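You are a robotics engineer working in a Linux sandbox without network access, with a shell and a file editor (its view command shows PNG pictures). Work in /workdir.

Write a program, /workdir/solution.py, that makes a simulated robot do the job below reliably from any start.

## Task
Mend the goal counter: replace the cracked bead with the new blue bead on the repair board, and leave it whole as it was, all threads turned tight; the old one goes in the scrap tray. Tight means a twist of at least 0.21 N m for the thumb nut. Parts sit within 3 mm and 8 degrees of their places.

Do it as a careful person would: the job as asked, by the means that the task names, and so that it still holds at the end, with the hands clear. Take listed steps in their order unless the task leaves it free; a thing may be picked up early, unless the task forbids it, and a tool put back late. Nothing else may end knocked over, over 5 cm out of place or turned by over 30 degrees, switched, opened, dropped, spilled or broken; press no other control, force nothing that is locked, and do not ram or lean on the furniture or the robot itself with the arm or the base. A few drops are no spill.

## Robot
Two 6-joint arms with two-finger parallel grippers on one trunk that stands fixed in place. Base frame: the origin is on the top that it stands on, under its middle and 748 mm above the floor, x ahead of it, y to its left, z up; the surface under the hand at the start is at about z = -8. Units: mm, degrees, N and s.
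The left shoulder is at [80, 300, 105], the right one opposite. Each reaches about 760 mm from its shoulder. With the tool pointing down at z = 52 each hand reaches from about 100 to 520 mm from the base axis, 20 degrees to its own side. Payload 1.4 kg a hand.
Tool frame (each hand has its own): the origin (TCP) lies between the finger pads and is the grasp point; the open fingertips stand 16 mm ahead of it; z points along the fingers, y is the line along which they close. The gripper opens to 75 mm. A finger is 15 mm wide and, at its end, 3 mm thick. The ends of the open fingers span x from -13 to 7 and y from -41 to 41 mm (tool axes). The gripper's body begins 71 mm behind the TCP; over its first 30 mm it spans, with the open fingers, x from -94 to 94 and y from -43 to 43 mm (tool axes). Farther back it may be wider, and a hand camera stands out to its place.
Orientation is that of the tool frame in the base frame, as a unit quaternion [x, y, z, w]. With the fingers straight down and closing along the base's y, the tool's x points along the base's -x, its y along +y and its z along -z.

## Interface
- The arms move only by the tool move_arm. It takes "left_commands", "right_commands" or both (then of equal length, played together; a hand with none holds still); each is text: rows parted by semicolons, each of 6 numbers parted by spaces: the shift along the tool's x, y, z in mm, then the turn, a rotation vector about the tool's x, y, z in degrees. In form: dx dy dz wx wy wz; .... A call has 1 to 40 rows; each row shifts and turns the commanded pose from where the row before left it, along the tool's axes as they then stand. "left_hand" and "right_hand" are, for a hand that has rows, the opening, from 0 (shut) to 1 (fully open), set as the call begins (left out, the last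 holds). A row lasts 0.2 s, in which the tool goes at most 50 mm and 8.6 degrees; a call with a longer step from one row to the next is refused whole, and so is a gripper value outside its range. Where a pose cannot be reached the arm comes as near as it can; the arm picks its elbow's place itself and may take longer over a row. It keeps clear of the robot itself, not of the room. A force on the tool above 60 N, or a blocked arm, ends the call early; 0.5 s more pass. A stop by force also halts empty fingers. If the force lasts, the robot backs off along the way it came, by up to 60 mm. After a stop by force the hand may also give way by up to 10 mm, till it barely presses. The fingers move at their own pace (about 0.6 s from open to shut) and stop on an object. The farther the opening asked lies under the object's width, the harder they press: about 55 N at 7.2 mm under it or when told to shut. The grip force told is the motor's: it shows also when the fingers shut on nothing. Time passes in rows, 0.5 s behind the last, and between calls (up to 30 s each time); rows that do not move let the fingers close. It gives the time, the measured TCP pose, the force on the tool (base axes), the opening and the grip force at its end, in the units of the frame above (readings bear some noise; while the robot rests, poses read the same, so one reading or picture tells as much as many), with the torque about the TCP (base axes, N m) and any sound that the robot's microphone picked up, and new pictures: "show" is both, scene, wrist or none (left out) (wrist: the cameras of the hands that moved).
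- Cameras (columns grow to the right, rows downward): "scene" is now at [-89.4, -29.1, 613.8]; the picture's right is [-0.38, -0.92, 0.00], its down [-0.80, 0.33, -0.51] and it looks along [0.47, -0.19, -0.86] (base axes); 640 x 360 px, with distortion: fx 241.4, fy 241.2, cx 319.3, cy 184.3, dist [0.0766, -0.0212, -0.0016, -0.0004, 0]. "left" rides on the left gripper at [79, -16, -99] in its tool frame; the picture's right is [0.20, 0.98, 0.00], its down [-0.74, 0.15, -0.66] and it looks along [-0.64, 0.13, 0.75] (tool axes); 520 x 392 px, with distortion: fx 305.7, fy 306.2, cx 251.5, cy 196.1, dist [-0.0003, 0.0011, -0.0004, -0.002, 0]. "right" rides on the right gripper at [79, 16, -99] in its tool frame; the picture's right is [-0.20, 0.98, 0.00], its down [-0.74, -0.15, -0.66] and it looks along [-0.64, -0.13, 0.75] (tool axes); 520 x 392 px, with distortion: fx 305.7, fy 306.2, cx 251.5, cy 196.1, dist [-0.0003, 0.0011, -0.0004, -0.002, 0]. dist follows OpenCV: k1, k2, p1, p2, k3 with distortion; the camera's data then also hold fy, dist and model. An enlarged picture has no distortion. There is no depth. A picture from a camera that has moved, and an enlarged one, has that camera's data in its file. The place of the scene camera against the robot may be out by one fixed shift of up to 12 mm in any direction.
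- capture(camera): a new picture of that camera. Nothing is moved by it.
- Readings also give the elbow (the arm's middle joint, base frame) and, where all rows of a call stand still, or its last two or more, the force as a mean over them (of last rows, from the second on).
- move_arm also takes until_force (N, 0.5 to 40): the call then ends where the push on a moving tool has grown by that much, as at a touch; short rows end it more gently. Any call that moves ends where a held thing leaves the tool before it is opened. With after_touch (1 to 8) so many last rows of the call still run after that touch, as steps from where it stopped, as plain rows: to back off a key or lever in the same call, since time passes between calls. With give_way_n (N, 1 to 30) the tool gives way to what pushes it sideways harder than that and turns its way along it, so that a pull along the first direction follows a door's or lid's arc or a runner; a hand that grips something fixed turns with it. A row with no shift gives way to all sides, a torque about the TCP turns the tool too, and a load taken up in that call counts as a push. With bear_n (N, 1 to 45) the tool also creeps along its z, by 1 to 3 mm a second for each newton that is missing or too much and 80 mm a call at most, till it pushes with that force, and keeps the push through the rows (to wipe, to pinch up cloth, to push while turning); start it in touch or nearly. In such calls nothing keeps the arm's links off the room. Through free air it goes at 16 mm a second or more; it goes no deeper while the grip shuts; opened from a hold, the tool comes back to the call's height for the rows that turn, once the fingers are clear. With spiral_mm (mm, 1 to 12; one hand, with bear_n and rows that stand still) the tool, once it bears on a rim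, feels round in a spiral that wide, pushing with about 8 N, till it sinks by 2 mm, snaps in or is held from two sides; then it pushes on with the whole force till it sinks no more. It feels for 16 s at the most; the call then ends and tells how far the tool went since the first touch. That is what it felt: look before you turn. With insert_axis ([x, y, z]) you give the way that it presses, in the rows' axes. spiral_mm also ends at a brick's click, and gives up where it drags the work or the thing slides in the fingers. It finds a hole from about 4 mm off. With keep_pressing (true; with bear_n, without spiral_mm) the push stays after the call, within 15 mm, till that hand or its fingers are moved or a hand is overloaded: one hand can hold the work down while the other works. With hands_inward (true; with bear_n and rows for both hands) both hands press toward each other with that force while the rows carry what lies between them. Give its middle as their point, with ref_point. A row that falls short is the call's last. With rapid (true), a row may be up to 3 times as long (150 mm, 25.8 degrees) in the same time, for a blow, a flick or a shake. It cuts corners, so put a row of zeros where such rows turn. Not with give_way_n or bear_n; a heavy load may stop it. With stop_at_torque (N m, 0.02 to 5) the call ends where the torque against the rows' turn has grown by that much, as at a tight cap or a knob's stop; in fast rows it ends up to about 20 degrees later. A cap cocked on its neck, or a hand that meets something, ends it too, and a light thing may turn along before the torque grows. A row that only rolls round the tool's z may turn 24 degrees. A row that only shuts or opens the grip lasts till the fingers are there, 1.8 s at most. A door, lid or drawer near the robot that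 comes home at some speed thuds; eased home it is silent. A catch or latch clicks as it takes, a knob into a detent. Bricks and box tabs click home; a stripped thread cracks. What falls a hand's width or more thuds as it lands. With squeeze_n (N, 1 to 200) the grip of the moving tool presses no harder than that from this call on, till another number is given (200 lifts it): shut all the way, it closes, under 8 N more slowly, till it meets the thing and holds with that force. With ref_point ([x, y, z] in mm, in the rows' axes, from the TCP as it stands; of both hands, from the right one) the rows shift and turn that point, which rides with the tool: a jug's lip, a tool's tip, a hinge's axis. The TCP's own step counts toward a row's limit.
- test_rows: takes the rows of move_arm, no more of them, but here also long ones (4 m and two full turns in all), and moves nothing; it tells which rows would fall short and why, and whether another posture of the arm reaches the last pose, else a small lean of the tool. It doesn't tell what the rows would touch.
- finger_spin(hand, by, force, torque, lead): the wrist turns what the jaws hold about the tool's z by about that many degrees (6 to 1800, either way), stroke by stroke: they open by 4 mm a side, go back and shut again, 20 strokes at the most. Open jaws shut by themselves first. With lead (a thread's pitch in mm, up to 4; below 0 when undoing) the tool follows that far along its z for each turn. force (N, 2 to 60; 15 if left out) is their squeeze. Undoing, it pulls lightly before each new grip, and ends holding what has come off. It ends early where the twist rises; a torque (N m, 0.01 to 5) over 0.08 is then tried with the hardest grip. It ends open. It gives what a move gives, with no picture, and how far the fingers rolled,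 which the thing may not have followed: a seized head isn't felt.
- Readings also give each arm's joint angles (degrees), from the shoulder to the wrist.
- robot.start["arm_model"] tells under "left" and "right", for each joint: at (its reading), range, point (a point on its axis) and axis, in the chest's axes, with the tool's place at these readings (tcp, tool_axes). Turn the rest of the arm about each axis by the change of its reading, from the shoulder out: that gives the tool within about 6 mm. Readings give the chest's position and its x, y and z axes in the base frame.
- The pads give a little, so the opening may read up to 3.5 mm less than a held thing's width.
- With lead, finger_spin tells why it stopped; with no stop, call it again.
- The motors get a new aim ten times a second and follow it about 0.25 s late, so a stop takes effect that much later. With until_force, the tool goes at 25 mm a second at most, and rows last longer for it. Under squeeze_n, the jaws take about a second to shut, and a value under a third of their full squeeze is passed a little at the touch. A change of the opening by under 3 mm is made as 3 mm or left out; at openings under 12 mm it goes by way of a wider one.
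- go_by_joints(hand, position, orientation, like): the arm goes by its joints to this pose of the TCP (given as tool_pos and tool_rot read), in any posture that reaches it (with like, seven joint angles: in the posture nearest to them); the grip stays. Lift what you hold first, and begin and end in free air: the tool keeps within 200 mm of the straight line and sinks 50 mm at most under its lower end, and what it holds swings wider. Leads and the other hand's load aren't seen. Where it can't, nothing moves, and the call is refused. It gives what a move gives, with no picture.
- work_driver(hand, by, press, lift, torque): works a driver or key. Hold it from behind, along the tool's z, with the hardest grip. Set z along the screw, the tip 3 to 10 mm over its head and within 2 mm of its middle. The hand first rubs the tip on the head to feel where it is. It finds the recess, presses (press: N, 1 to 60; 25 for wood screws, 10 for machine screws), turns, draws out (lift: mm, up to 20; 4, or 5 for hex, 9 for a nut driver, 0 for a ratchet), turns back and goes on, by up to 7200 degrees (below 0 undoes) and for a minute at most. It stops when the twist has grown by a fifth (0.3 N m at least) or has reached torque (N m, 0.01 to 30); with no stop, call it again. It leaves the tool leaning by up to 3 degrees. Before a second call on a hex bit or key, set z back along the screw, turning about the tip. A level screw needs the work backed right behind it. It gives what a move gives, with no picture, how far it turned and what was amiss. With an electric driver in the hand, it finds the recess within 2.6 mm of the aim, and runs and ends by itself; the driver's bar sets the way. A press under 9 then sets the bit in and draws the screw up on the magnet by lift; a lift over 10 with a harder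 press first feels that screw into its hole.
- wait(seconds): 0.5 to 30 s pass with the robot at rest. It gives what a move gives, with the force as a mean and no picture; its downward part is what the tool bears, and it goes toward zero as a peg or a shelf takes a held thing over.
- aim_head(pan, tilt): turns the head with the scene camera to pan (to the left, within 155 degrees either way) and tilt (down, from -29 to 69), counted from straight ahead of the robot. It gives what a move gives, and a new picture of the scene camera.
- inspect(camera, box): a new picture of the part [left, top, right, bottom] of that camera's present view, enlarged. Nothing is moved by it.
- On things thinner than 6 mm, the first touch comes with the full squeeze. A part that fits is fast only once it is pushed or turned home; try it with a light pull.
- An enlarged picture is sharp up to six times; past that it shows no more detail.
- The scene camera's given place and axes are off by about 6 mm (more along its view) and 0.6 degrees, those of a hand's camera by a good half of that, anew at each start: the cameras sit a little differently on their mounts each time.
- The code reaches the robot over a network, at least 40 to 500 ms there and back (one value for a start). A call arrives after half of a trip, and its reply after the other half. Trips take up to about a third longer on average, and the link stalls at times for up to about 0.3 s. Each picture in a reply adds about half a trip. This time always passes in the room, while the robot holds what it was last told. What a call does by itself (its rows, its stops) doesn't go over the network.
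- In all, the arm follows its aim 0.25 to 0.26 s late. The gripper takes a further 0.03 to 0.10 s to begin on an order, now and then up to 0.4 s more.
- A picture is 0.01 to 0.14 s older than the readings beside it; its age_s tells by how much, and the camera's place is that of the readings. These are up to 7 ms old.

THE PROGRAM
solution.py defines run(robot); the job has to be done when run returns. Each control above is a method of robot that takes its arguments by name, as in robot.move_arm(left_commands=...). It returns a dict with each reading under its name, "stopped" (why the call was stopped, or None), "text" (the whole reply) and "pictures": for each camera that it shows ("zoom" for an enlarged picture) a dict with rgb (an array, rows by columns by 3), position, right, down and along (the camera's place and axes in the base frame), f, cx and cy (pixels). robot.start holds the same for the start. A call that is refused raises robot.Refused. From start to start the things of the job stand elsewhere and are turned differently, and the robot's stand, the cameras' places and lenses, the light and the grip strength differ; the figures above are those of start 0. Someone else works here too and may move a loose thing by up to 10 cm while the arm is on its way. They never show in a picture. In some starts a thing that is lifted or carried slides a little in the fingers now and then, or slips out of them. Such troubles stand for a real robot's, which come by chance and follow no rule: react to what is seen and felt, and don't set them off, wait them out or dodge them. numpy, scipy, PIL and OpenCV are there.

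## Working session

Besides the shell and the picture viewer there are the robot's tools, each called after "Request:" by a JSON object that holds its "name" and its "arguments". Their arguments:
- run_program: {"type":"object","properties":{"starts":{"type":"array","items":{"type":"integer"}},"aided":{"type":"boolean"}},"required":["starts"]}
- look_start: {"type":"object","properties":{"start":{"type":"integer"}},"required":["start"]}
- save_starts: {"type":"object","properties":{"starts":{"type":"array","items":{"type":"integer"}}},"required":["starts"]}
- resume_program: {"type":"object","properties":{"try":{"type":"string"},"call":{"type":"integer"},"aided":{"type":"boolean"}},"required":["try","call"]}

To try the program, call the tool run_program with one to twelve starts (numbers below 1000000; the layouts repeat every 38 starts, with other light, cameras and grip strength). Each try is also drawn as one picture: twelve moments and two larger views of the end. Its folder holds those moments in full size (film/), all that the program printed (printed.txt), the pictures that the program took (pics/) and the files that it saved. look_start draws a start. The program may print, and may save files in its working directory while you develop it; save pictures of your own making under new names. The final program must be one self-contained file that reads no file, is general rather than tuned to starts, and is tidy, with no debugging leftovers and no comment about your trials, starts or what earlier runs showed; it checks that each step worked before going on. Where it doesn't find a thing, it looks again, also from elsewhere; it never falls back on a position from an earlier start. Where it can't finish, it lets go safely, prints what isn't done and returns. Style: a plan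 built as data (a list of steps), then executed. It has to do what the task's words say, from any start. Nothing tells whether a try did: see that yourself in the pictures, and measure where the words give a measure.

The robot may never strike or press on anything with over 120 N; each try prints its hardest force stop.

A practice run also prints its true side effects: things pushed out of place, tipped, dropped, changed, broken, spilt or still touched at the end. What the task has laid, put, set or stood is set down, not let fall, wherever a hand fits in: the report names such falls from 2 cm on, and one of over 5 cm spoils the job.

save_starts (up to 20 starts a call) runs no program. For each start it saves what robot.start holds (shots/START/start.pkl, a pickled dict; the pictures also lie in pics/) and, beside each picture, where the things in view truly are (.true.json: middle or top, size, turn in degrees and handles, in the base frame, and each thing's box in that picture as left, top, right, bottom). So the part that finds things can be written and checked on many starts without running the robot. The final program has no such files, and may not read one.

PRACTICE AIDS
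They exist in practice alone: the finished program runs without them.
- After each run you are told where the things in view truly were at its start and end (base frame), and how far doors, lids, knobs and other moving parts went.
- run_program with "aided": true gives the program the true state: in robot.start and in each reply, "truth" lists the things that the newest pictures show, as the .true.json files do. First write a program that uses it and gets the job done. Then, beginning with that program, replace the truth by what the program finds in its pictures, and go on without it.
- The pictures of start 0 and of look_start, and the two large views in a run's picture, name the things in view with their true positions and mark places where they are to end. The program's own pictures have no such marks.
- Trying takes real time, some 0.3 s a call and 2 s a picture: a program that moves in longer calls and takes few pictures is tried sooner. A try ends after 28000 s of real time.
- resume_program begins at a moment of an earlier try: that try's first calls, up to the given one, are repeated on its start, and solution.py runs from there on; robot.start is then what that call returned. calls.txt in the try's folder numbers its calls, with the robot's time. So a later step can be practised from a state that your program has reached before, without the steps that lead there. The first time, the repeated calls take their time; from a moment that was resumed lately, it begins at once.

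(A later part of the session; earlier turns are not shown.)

```bash
cd /workdir && ls && wc -l src/*.py && cat src/a_geom.py src/b_vision.py
```

```text
__pycache__
dbg.sh
dev
fric
mk.sh
mont.py
pics
plot.py
runs
shots
solution.py
spots
spots2
src
src_016
src_020
src_025
src_026
start0
t.py
t2.py
tab.py
txt.py
  122 src/a_geom.py
  221 src/b_vision.py
   57 src/c_models.py
  187 src/d_arm.py
  151 src/e_hand.py
  313 src/f_bench.py
   67 src/g_planner.py
  532 src/h_job.py
   54 src/i_plan.py
 1704 total
"""Mend the goal counter: swap its cracked bead for the new one and close it up again.

Everything is measured in the board frame: the origin lies on the board under the
rod, y points from the rod to the post, z up. Lengths are mm, angles degrees.
"""
import heapq
import re
from collections import namedtuple
from copy import copy
from itertools import islice, product

import cv2
import numpy as np
from scipy.spatial import ConvexHull
from scipy.spatial.transform import Rotation


class Trouble(Exception):
    """A step did not work out."""


class Slip(Trouble):
    """What was held has left the fingers, or has turned in them."""


# ---------------------------------------------------------------- geometry

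def turn(vector):
    return Rotation.from_rotvec(np.radians(vector)).as_matrix()


def turn_of(R):
    return np.degrees(Rotation.from_matrix(R).as_rotvec())


def pose(R=np.eye(3), p=(0, 0, 0)):
    T = np.eye(4)
    T[:3, :3], T[:3, 3] = R, p
    return T


def shift(x=0.0, y=0.0, z=0.0):
    return pose(p=(x, y, z))


def spin(yaw, about=(0, 0, 0)):
    """A turn round the vertical through a point."""
    R = turn([0, 0, yaw])
    return pose(R, about - R @ about)


def step(x):
    """The pose of a shift and a rotation vector."""
    return pose(turn(x[3:]), x[:3])


def step_of(T):
    return np.r_[T[:3, 3], turn_of(T[:3, :3])]


def inv(T):
    return pose(T[:3, :3].T, -T[:3, :3].T @ T[:3, 3])


def apply(T, points):
    return np.asarray(points, float) @ T[:3, :3].T + T[:3, 3]


def carry_steps(T):
    """Maps a small step in the frame T to the same motion in the frame that T is given in."""
    R = T[:3, :3]
    return np.block([[R, np.radians(np.cross(T[:3, 3], R.T).T)], [np.zeros((3, 3)), R]])


def blend(A, B, t):
    R = A[:3, :3] @ turn(t * turn_of(A[:3, :3].T @ B[:3, :3]))
    return pose(R, A[:3, 3] + t * (B[:3, 3] - A[:3, 3]))


def unit(v):
    return v / (np.linalg.norm(v, axis=-1, keepdims=True) + 1e-12)


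def bearing(v):
    return np.degrees(np.arctan2(v[1], v[0]))


def wrap(angle, period=360):
    return (angle + period / 2) % period - period / 2


def level(T):
    return shift(*T[:3, 3]) @ spin(bearing(T[:3, 0]))


def attitude(yaw, tilt):
    """Fingers down, tipped forward by tilt toward the bearing yaw; they close level."""
    return turn([0, 0, yaw]) @ turn([0, 180 - tilt, 0])


def yaw_tilt(T):
    yaw = wrap(bearing(T[:3, 1]) - 90)
    ahead = turn([0, 0, -yaw]) @ T[:3, 2]
    return yaw, np.degrees(np.arctan2(ahead[0], -ahead[2]))


def block(xs, ys, zs):
    return np.array(list(product(xs, ys, zs)), float)


def segment_gap(point, a, b):
    t = np.clip((point - a) @ (b - a) / ((b - a) @ (b - a)), 0, 1)
    return np.linalg.norm(a + t * (b - a) - point)


def eased(length):
    """Shares of a way of so many full steps, with a soft start and end."""
    n = int(length) + 3
    speed = np.minimum(np.minimum(np.arange(n) + 0.7, n - 0.3 - np.arange(n)), 2.7)
    return np.cumsum(speed) / speed.sum()


# ---------------------------------------------------------------- fitting shapes to pictures

class Shape:
    """Points on a thing's edges, and the convex solids that can hide them."""

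    def __init__(self):
        self.points, self.tangents, self.walls, self.solids = [], [], [], []

    def solid(self, corners):
        self.solids.append(np.unique(ConvexHull(corners).equations.round(4), axis=0))
        return self

    def line(self, a, b, n):
        a, b = np.array(a, float), np.array(b, float)
        self.points.append(a + np.outer((np.arange(n) + 1) / (n + 1), b - a))
        self.tangents.append(np.tile(unit(b - a), (n, 1)))
        return self

    def box(self, xs, ys, zs, n=(14, 18, 5)):
        for i, j in product((0, 1), repeat=2):
            self.line((xs[0], ys[i], zs[j]), (xs[1], ys[i], zs[j]), n[0])
            self.line((xs[i], ys[0], zs[j]), (xs[i], ys[1], zs[j]), n[1])
            self.line((xs[i], ys[j], zs[0]), (xs[i], ys[j], zs[1]), n[2])
        return self.solid(block(xs, ys, zs))

    def ring(self, r, z, at=(0, 0), n=36):
        a = np.arange(n) * 2 * np.pi / n
        self.points.append(np.c_[at[0] + r * np.cos(a), at[1] + r * np.sin(a), 0 * a + z])
        self.tangents.append(np.c_[-np.sin(a), np.cos(a), 0 * a])
        return self

    def lathe(self, profile, at=(0, 0), n=36, m=5):
        """An upright round solid, from (radius, height) pairs."""
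        for r, z in profile:
            self.ring(r, z, at, n)
        for (r0, z0), (r1, z1) in zip(profile, profile[1:]):
            if r0 == r1:
                self.walls.append((np.array(at, float), r0, np.linspace(z0, z1, m + 2)[1:-1]))
        return self.solid(np.vstack(self.points[-len(profile):]))

    def add(self, other, scale=1.0, T=np.eye(4)):
        """Take in another shape, which lies at T."""
        R, p = T[:3, :3], T[:3, 3]
        self.points += [apply(T, scale * points) for points in other.points]
        self.tangents += [tangents @ R.T for tangents in other.tangents]
        self.walls += [(scale * R[:2, :2] @ at + p[:2], scale * r, scale * R[2, 2] * z + p[2])
                       for at, r, z in other.walls if abs(R[2, 2]) > 0.9]
        self.solids += [faces * [1, 1, 1, scale] @ inv(T) for faces in other.solids]
        return self

    def edges(self, eye):
        points, tangents = list(self.points), list(self.tangents)
        for at, r, z in self.walls:
            d = eye[:2] - at
            for sign in (1, -1):
                a = np.arctan2(d[1], d[0]) + sign * np.arccos(min(1, r / np.hypot(*d)))
                points.append(np.c_[np.tile(at + [r * np.cos(a), r * np.sin(a)], (len(z), 1)), z])
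                tangents.append(np.tile([0, 0, 1.0], (len(z), 1)))
        return np.vstack(points), np.vstack(tangents)

    def hides(self, eye, points, grow=-0.08):
        hidden = np.zeros(len(points), bool)
        for faces in self.solids:
            slope = (points - eye) @ faces[:, :3].T
            cut = (grow - faces[:, :3] @ eye - faces[:, 3]) / np.where(abs(slope) < 1e-9, 1e-9, slope)
            hidden |= np.where(slope < 0, cut, 0).max(1) < np.where(slope >= 0, cut, 1).min(1)
        return hidden


Fit = namedtuple("Fit", "T ways weight quality count")


class View:
    """An undistorted picture. Poses of things are given in the camera's frame."""

    def __init__(self, picture):
        self.f = np.array([picture["f"], picture.get("fy", picture["f"])])
        self.c = np.array([picture["cx"], picture["cy"]]) - 0.5
        axes = np.c_[picture["right"], picture["down"], picture["along"]]
        self.T = pose(turn(turn_of(axes)), picture["position"])
        self.rgb = np.ascontiguousarray(picture["rgb"])
        self.size = np.array(self.rgb.shape[1::-1])
        if "dist" in picture:
            K = np.array([[self.f[0], 0, self.c[0]], [0, self.f[1], self.c[1]], [0, 0, 1]])
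            maps = cv2.initUndistortRectifyMap(K, np.array(picture["dist"], float), None, K,
                                               self.rgb.shape[1::-1], cv2.CV_32FC1)
            self.rgb = cv2.remap(self.rgb, *maps, cv2.INTER_CUBIC, borderMode=cv2.BORDER_REPLICATE)
        self.image = cv2.GaussianBlur(20 * np.sqrt(self.rgb.astype(np.float32) + 20), (0, 0), 0.8)
        gx, gy = (cv2.Scharr(self.image, -1, *order, scale=1 / 32) for order in ((1, 0), (0, 1)))
        xx, yy, xy = (cv2.GaussianBlur(v.sum(2), (0, 0), 1.0) for v in (gx * gx, gy * gy, gx * gy))
        self.grain = cv2.GaussianBlur(np.dstack([xx - yy, 2 * xy]) / (xx + yy + 40)[..., None], (0, 0), 1.0)
        self.screens = []

    def pixels(self, points):
        return self.c + self.f * points[..., :2] / np.maximum(points[..., 2:], 1)

    def ray(self, uv):
        return np.r_[(uv - self.c) / self.f, 1]

    def inside(self, uv, margin=3):
        return ((uv > margin) & (uv < self.size - 1 - margin)).all(-1)

    def frame(self, points, least):
        """A box of the picture's own shape round the points, and at least that share of it."""
        uv = self.pixels(points).clip(0, self.size)
        half = self.size / 2 * np.clip((np.ptp(uv, axis=0) / self.size).max() + 0.04, least, 1)
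        middle = np.clip((uv.min(0) + uv.max(0)) / 2, half, self.size - half)
        return [int(round(v)) for v in (*(middle - half), *(middle + half))]

    def behind(self, shape, T, grow):
        """The same view, with one more thing that hides others."""
        view = copy(self)
        view.screens = self.screens + [(shape, T, grow)]
        return view

    def shows(self, points, margin=3):
        """Which points lie in the picture, with none of the screens (shape, pose, growth) before them."""
        ok = (points[:, 2] > 20) & self.inside(self.pixels(points), margin)
        for shape, T, grow in self.screens:
            ok[ok] = ~shape.hides(inv(T)[:3, 3], apply(inv(T), points[ok]), grow)
        return ok

    def outline(self, shape, T, margin=3):
        """The visible edge points: pixels, normals, and how a step of the shape moves the pixels."""
        eye, R = inv(T)[:3, 3], T[:3, :3]
        points, tangents = shape.edges(eye)
        ok = self.shows(apply(T, points), margin)
        ok[ok] = ~shape.hides(eye, points[ok])
        points, seen = points[ok], apply(T, points[ok])
        slope = (R[None, :2] - (seen[:, :2] / seen[:, 2:])[:, :, None] * R[2]) * (self.f / seen[:, 2:])[:, :, None]
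        along = unit(np.einsum("nij,nj->ni", slope, tangents[ok]))
        motion = np.concatenate([slope, np.radians(np.cross(points[:, None], slope))], axis=2)
        return self.pixels(seen), np.c_[-along[:, 1], along[:, 0]], motion

    def votes(self, uv, normals, reach):
        """How well the picture's grain follows the edges, for every shift within reach."""
        straight, slanted = (np.pad(self.grain[..., i], 2 * reach) for i in (0, 1))
        total = np.zeros((2 * reach + 1,) * 2, np.float32)
        ok = self.inside(uv, 1 - reach)
        for (u, v), (a, b) in zip(np.rint(uv[ok]).astype(int) + reach, normals[ok].astype(np.float32)):
            window = np.s_[v:v + 2 * reach + 1, u:u + 2 * reach + 1]
            total += (a * a - b * b) * straight[window] + 2 * a * b * slanted[window]
        return total

    def seek(self, uv, normals, reach):
        """The distance to the likeliest edge along each normal, and that edge's clearness."""
        steps = np.arange(-int(reach) - 3, int(reach) + 4, dtype=np.float32)
        profile = 0
        for side in range(-2, 3):
            grid = (uv + side * normals[:, ::-1] * [1, -1])[:, None] + steps[:, None] * normals[:, None]
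            profile = profile + cv2.remap(self.image, grid.astype(np.float32), None, cv2.INTER_LINEAR,
                                          borderMode=cv2.BORDER_REPLICATE) / 5
        slope = np.linalg.norm(profile[:, 2:] - profile[:, :-2], axis=2) / 2
        a, b, c = slope[:, :-2], slope[:, 1:-1], slope[:, 2:]
        at = steps[2:-2] + (0.5 * (a - c) / np.minimum(a - 2 * b + c, -1e-3)).clip(-0.5, 0.5)
        clear = ((b >= a) & (b > c) & (b > 1.5)) * b * b / (b * b + 36)
        best = np.arange(len(uv)), (clear * np.exp(-(at / reach) ** 2)).argmax(1)
        return at[best], clear[best]

    def search(self, shape, T, slack):
        """Slide the outline over the picture; gives the best score and the amounts of slack it takes."""
        motion = self.outline(shape, T, -40)[2]
        if len(motion) < 8:
            return 0.0, np.zeros(slack.shape[1])
        spread = motion.mean(0) @ slack
        solve = spread.T @ np.linalg.inv(spread @ spread.T + np.eye(2))
        reach = int(np.clip(3.5 * np.linalg.norm(spread, 2), 4, 90))
        uv, normals, _ = self.outline(shape, T, -reach)
        grid = np.dstack(np.meshgrid(*[np.arange(-reach, reach + 1)] * 2)) @ solve.T
        score = self.votes(uv, normals, reach) / (1 + ((grid ** 2).sum(2) / 25) ** 2)
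        return score.max(), grid[np.unravel_index(score.argmax(), score.shape)]

    def fit(self, shape, T0, slack, ways=None):
        """Fit a shape near T0. The columns of slack are the steps by which it may well be off."""
        if ways is None:
            ways = self.search(shape, T0, slack)[1]
        prior = np.eye(len(ways))
        for reach in (7, 5, 4, 3, 2, 1.5, 1.5):
            uv, normals, motion = self.outline(shape, T0 @ step(slack @ ways))
            if len(uv) < 8:
                return Fit(T0, 0 * ways, 0 * prior, 0.0, 0)
            gap, clear = self.seek(uv, normals, reach)
            J, change = np.einsum("ni,nij->nj", normals, motion) @ slack, 0 * ways
            for _ in range(4):
                agree = clear / (1 + ((gap - J @ change) / (0.35 * reach)) ** 2) ** 2
                weight = J.T @ (J * agree[:, None])
                change = np.linalg.solve(weight + prior, J.T @ (agree * gap) - ways)
            ways = ways + change
        return Fit(T0 @ step(slack @ ways), ways, weight, agree.mean(), len(uv))

    def fit_best(self, shape, guesses, slack, keep=3):
        """Search from many guesses, each a pose and amounts of slack; fit the likeliest and give the best."""
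        found = [(self.search(shape, T @ step(slack @ ways), slack), T, ways) for T, ways in guesses]
        found.sort(key=lambda item: -item[0][0])
        return max((self.fit(shape, T, slack, ways + more) for (_, more), T, ways in found[:keep]),
                   key=lambda fit: fit.quality)

    def fit_widely(self, shape, T, slack, tries=24):
        spread = np.random.default_rng(0).normal(size=(tries, slack.shape[1])) * np.linspace(0, 1.6, tries)[:, None] ** 0.5
        return self.fit_best(shape, [(T, ways) for ways in spread], slack)

    def colours(self, points):
        uv = self.pixels(points).reshape(-1, points.shape[-2], 2).astype(np.float32)
        return cv2.remap(self.rgb, uv, None, cv2.INTER_LINEAR).reshape(points.shape).astype(float)


def blueness(rgb):
    rgb = rgb.astype(np.float32)
    return (rgb[..., 2] - np.maximum(rgb[..., 0], rgb[..., 1])) / (rgb[..., 2] + 30)


def redness(rgb):
    return (rgb[..., 0] + np.minimum(rgb[..., 2], 0.6 * rgb[..., 0]) - 2 * rgb[..., 1]) / (rgb[..., 0] + 20)


def peaks(score, apart, least):
    """The (column, row) of a map's local maxima, best first."""
    rows, columns = np.nonzero((score >= cv2.dilate(score, np.ones((apart, apart)))) & (score > least))
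    return np.c_[columns, rows][np.argsort(-score[rows, columns])]
```

```bash
cd /workdir && cat src/c_models.py src/d_arm.py
```

```text
# ---------------------------------------------------------------- what the things look like
# Sizes are nominal: all but the tray's and the gripper's are multiplied by the scale that is seen.

STACK_FOOT, ROD_TOP, PIN_TOP, NUT_SEAT, STUD_TOP = 22.0, 130.0, 143.5, 143.85, 158.0
PIN_Y, PITCH, THREAD_TURNS = 29.0, 1.0, 6.3
TRAY_HALF, TRAY_FLOOR, TRAY_RIM, NEST_TOP, TABLE = 48.0, 4.0, 21.0, 20.0, -9.0
FULL_OPENING, FULL_SQUEEZE = 75.0, 200
CUBE = block(*[(-1, 1)] * 3)
FINGER_CORNERS = np.array([(6.0, 0.0, 14.4), (-5.0, 0.0, 14.4)])

# A part's origin is the foot of its bore. It is pinched at y = middle, with the fingers' corner pinch high.
Kind = namedtuple("Kind", "shape height width length middle pinch squeeze")
BEAD = Kind(Shape().lathe([(10.4, 0), (13, 2.5), (13, 11.5), (10.4, 14)]).ring(5.75, 14, n=24),
            14, 26, 26, 0, 2.8, 25)
BUMPER = Kind(Shape().lathe([(10.8, 0.3), (10.8, 8.7)]).ring(5.75, 9, n=24), 9, 22, 22, 0, 2.0, 8)
BRACKET = Kind(Shape().box((-19.8, 19.8), (-17.7, 36.7), (0, 13.85)).ring(3.5, 13.85, n=12)
               .ring(3.5, 13.85, (0, PIN_Y), n=12), 14, 40, 55, 9.5, 3.0, 30)
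NUT = Kind(Shape().lathe([(7.6, 0), (7.6, 4.3)], m=2).lathe([(15, 4.3), (15, 12.95)], n=48).ring(3.3, 12.95, n=16),
           13, 30, 30, 0, 3.8, 30)

NEST = Shape().box((-37.8, 37.8), (-35.6, 51.8), (0, NEST_TOP))
FRAME = (Shape().box((-20.3, 20.3), (-18.5, 33), (0, 22.2)).box((-11.5, 11.5), (24, 33.75), (22.2, ROD_TOP), (8, 4, 36))
         .lathe([(5, STACK_FOOT), (5, ROD_TOP)], n=16, m=40).lathe([(3, ROD_TOP), (3, STUD_TOP - 1)], n=12, m=16)
         .lathe([(3, ROD_TOP), (3, PIN_TOP - 1)], (0, PIN_Y), n=12, m=6))
PEGS = Shape()
for peg in product((-100, -170), (-70, 0, 70)):
    PEGS.lathe([(4, 0), (4, 10.5)], peg, n=8, m=3)
BOARD = Shape().box((-230, 230), (-150, 150), (TABLE, 0), (40, 26, 0))
TRAY = Shape().box((-TRAY_HALF, TRAY_HALF), (-TRAY_HALF, TRAY_HALF), (0, TRAY_RIM), (20, 20, 0))


def finger_outline(width):
    shape = Shape()
    for side in (1, -1):
        far = [(5.8, 0, 14.4), (-5.05, 0, 14.4), (-17.9, 0.1, 0.5), (-54.6, 2.6, -40)]
        near = [(5.8, 0, 14.4), (5.8, 2.83, 14.4), (6.1, 7.48, -12.75), (6, 24, -52)]
        for corners, counts in ((far, (6, 8, 24)), (near, (2, 16, 20))):
            corners = [(x, side * (width / 2 + y), z) for x, y, z in corners]
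            for a, b, n in zip(corners, corners[1:], counts):
                shape.line(a, b, n)
    return shape


def gripper(width):
    """The fingers, their carriages, the gripper's body and the wrist as solids in the tool frame."""
    shape = Shape().solid(block((-94, 8), (-48, 48), (-70, -260))).solid(block((-84, 8), (-48, 48), (-62, -70)))
    cuts = [(14.4, -5, 3), (0.5, -18, 5.5), (-13, -30, 7.5), (-52, -66, 24), (-70, -82, 24)]
    for side, run in product((1, -1), (cuts[:3], cuts[2:])):
        shape.solid([(x, side * (width / 2 + y), z) for z, far, thick in run for x in (far, 6) for y in (0, thick)])
    return shape


def gripper_and_camera(width, mount):
    lens = apply(mount, (0, 0, -12))
    return gripper(width).solid(lens + 22 * CUBE).solid(np.vstack([lens + 12 * CUBE, block((0,), (-15, 15), (-100, -150))]))


# ---------------------------------------------------------------- the arm

class Chain:
    """The arm's kinematics, by the joint readings."""

    JOINTS = [0, 1, 3, 4, 5, 6]

    def __init__(self, start, side):
        model = start["arm_model"][side]
        chest = pose(np.array(start["chest axes"], float).T, start["chest position"])
        at, self.limits, points, axes = (np.array(model[key], float)[self.JOINTS]
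                                         for key in ("at", "range", "point", "axis"))
        self.zero, self.points, self.axes = at, apply(chest, points), unit(axes @ chest[:3, :3].T)
        self.end = chest @ pose(turn(turn_of(np.array(model["tool_axes"]).T)), model["tcp"])

    def links(self, q):
        """The tool's pose, and a point on each joint's axis with that axis."""
        R, p, points, axes = np.eye(3), np.zeros(3), [], []
        for point, axis, bend in zip(self.points, self.axes, turn(self.axes * (q - self.zero)[:, None])):
            points.append(R @ point + p)
            axes.append(R @ axis)
            R = R @ bend
            p = points[-1] - R @ point
        return pose(R, p) @ self.end, np.array(points), np.array(axes)

    def forward(self, q):
        return self.links(q)[0]

    def jacobian(self, q):
        """The tool's pose, and its step along its own axes for a degree of each joint."""
        T, points, axes = self.links(q)
        return T, np.vstack([(np.radians(np.cross(axes, T[:3, 3] - points)) @ T[:3, :3]).T, (axes @ T[:3, :3]).T])

    def spare(self, q):
        return min((q - self.limits[:, 0]).min(), (self.limits[:, 1] - q).min())

    def inverse(self, goal, q):
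        weights = np.array([1, 1, 1, 3, 3, 3])
        for _ in range(25):
            T, J = self.jacobian(q)
            gap, J = weights * step_of(inv(T) @ goal), weights[:, None] * J
            if abs(gap).max() < 0.01:
                return q
            change = np.linalg.solve(J.T @ J + 1e-3 * np.eye(6), J.T @ gap)
            q = q + change * min(1, 25 / abs(change).max())
        return None


class Arm:
    """A soft arm with sticky joints: each joint is aimed past its goal by its sag and its friction."""

    BACKLASH = np.array([0.15, 0.02, 0.02, 0.02, 0.07, 0.03])
    STIFFNESS = np.radians([80, 80, 80, 10, 10, 10])
    FRICTION_BY_TORQUE = np.array([0, 0.125, 0.125, 0.4, 0, 0])

    def __init__(self, robot, side):
        self.robot, self.side, self.chain = robot, side, Chain(robot.start, side)
        self.take(robot.start)
        self.aim = pose(attitude(*5 * np.round(np.array(yaw_tilt(self.read_pose)) / 5)), self.read_pose[:3, 3])
        self.drag = np.c_[np.zeros(6), [0.33, 0.25, 0.3, 0.6, 0.6, 0.5]]
        self.drag_doubt = np.tile(np.diag([0.2, 0.15]) ** 2, (6, 1, 1))
        self.lag, self.rows_added, self.berth = np.zeros(6), 0, 5.0
        self.shut, self.load_width = False, 0.0
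        self.full_view = View(robot.start["pictures"][side])
        self.told_mount = inv(self.read_pose) @ self.full_view.T

    def read(self, name):
        return np.array(self.reply[self.side + "_" + name], float)

    def take(self, reply):
        """Keep a reply; the rounded joint readings are sharpened by the tool's pose."""
        self.reply = reply
        self.width = float(self.read("width"))
        self.read_pose = pose(Rotation.from_quat(self.read("tool_rot")).as_matrix(), self.read("tool_pos"))
        q = self.read("joint angles")[Chain.JOINTS]
        T, J = self.chain.jacobian(q)
        self.q = q + np.linalg.solve(J.T @ J + 0.5 * np.eye(6), J.T @ step_of(inv(T) @ self.read_pose))

    def anchor(self, after_rows=0):
        """Set the commanded pose outright: rows only add to it, and their small errors add up too."""
        if self.rows_added >= after_rows:
            goal = self.read_pose
            self.take(self.robot.go_by_joints(hand=self.side, position=self.read("tool_pos").tolist(),
                                              orientation=self.read("tool_rot").tolist(),
                                              like=self.read("joint angles").tolist()))
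            self.aim, self.rows_added = goal, 0

    def commands(self, rows):
        return {self.side + "_commands": "; ".join(" ".join("%.4f" % v for v in row) for row in rows)}

    def clears_itself(self, path, last):
        """Ask the robot whether the last so many joint readings of a path keep a berth from its body."""
        poses, foot = [self.chain.forward(q) for q in path[-40:]], self.chain.points[0][:2]
        if all(np.linalg.norm(T[:2, 3] - foot) > 300 and np.linalg.norm(T[:2, 3]) > 200 for T in poses[-last:]):
            return True
        poses = [shift(*self.berth * unit(foot - T[:2, 3]), -self.berth / 2) @ T for T in poses]
        rows = [step_of(inv(a) @ b) for a, b in zip([self.aim] + poses, poses)]
        short = re.search(r"(\d+) \(row", self.robot.test_rows(**self.commands(rows))["text"])
        return not short or int(short[1]) <= len(rows) - last

    def send(self, aims, rest, opening=None, fingers_first=False, **options):
        """Command joint aims, one a row, then rest for some rows."""
        rows = [np.zeros(6)] * 3 * fingers_first
        for goal in map(self.chain.forward, aims):
            whole, origin = step_of(inv(self.aim) @ goal), self.aim
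            n = int(max(np.linalg.norm(whole[:3]) / 48, np.linalg.norm(whole[3:]) / 8.4)) + 1
            for i in range(n):
                last, self.aim = self.aim, blend(origin, goal, (i + 1) / n)
                rows.append(step_of(inv(last) @ self.aim))
        rows += [np.zeros(6)] * rest
        self.rows_added += len(rows)
        if opening is not None:
            options[self.side + "_hand"] = float(np.clip(opening / FULL_OPENING, 0, 1))
            self.shut, self.load_width = opening == 0, 0.0
        for i in range(0, len(rows), 40):
            self.take(self.robot.move_arm(**self.commands(rows[i:i + 40]), **options))
            reason = self.reply["stopped"] or "out of reach" * ("out of reach" in self.reply["text"])
            self.berth += 3 * ("would meet" in self.reply["text"])
            if reason:
                self.aim = self.read_pose
                self.anchor()
            if self.width < self.load_width or "left the tool" in reason:
                self.load_width = 0.0
                raise Slip("it slipped out of the fingers")
            if reason:
                raise Trouble("the arm stopped: %s" % reason)

    def open(self, opening):
        """Open the fingers while the joints go slack."""
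        self.send([self.q + self.drag[:, 0]], 5, opening)

    def grip(self, squeeze):
        """Shut the fingers while the joints go slack. A light grip shuts slowly."""
        self.send([self.q + self.drag[:, 0]], 5 if squeeze > 8 else 12, 0, squeeze_n=squeeze)

    def load_friction(self, q):
        """The degrees of friction that the arm's own weight adds to each joint."""
        tool, points, axes = self.chain.links(q)
        weights = ((points[2], 10, 2), (points[3], 9, 3), (apply(tool, (0, 0, -100)), 9, 6))
        torque = sum(newtons * np.cross(axes, at - points)[:, 2] / 1000 * (np.arange(6) < bearers)
                     for at, newtons, bearers in weights)
        return self.FRICTION_BY_TORQUE * abs(torque)

    def follow(self, path, free=True, rest=4, press=0.0, **options):
        """Go through joint readings, pressing down by so many N. In free air, the miss teaches the drag."""
        path = np.array(path)
        steps = np.diff(np.vstack([self.q, path]), axis=0)
        ways = np.sign(steps) * (abs(steps).sum(0) > 0.04)
        tool, points, axes = self.chain.links(self.q)
        levers = np.cross(axes, points - tool[:3, 3])[:, 2] / 1000
        far = 1 + np.cumsum(abs(steps).sum(1))
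        kept = np.exp(-far / 40)
        friction = self.drag[:, 1] + [self.load_friction(q) for q in path]
        self.send(path + np.outer(kept, self.drag[:, 0]) + friction * ways + np.outer(press, levers / self.STIFFNESS),
                  rest, **options)
        fade = np.array([kept[-1], 1])
        self.drag = self.drag * fade
        self.drag_doubt = self.drag_doubt * np.outer(fade, fade) + np.diag([0.04 * (1 - kept[-1] ** 2), 2e-5 * far[-1]])
        way, miss = ways[-1], path[-1] - self.q
        last_run = (abs(steps) * np.cumprod((ways == way)[::-1], axis=0)[::-1]).sum(0)
        last_run = np.maximum(abs(way) * last_run - way * miss, 0)
        self.lag = np.clip(self.lag + way * last_run, -self.BACKLASH, self.BACKLASH)
        telling = (way * miss > 0.1) | (last_run > 0.12) & (way * miss > -friction[-1])
        for j in np.flatnonzero(free * telling):
            h, doubt = np.array([1, way[j]]), self.drag_doubt[j]
            gain = doubt @ h / (h @ doubt @ h + 0.13 ** 2)
            self.drag[j] += gain * np.clip(miss[j], -0.8, 0.8)
            doubt -= np.outer(gain, h @ doubt)
        self.drag = self.drag.clip([-1.5, 0], [1.5, 1.4])

    def rise(self):
        """Lift the hand straight up, tipping it outward as the wrist demands, and draw it in."""
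        start, foot = self.read_pose, self.chain.points[0]
        out = bearing(start[:3, 3] - foot)
        lifted = pose(turn(turn([0, 0, out]) @ [0, -30, 0]) @ start[:3, :3], (*start[:2, 3], 245))
        drawn_in = pose(attitude(out, 40), (*(foot + turn([0, 0, out]) @ [260, 0, 0])[:2], 290))
        path = [self.q]
        for a, b in ((start, lifted), (lifted, drawn_in)):
            for t in eased(7):
                q = self.chain.inverse(blend(a, b, t), path[-1])
                if q is None:
                    raise Trouble("the arm can't rise")
                path.append(q.clip(*(self.chain.limits + [2.5, -2.5]).T))
        self.follow(path[1:], free=False)
        self.anchor()
```

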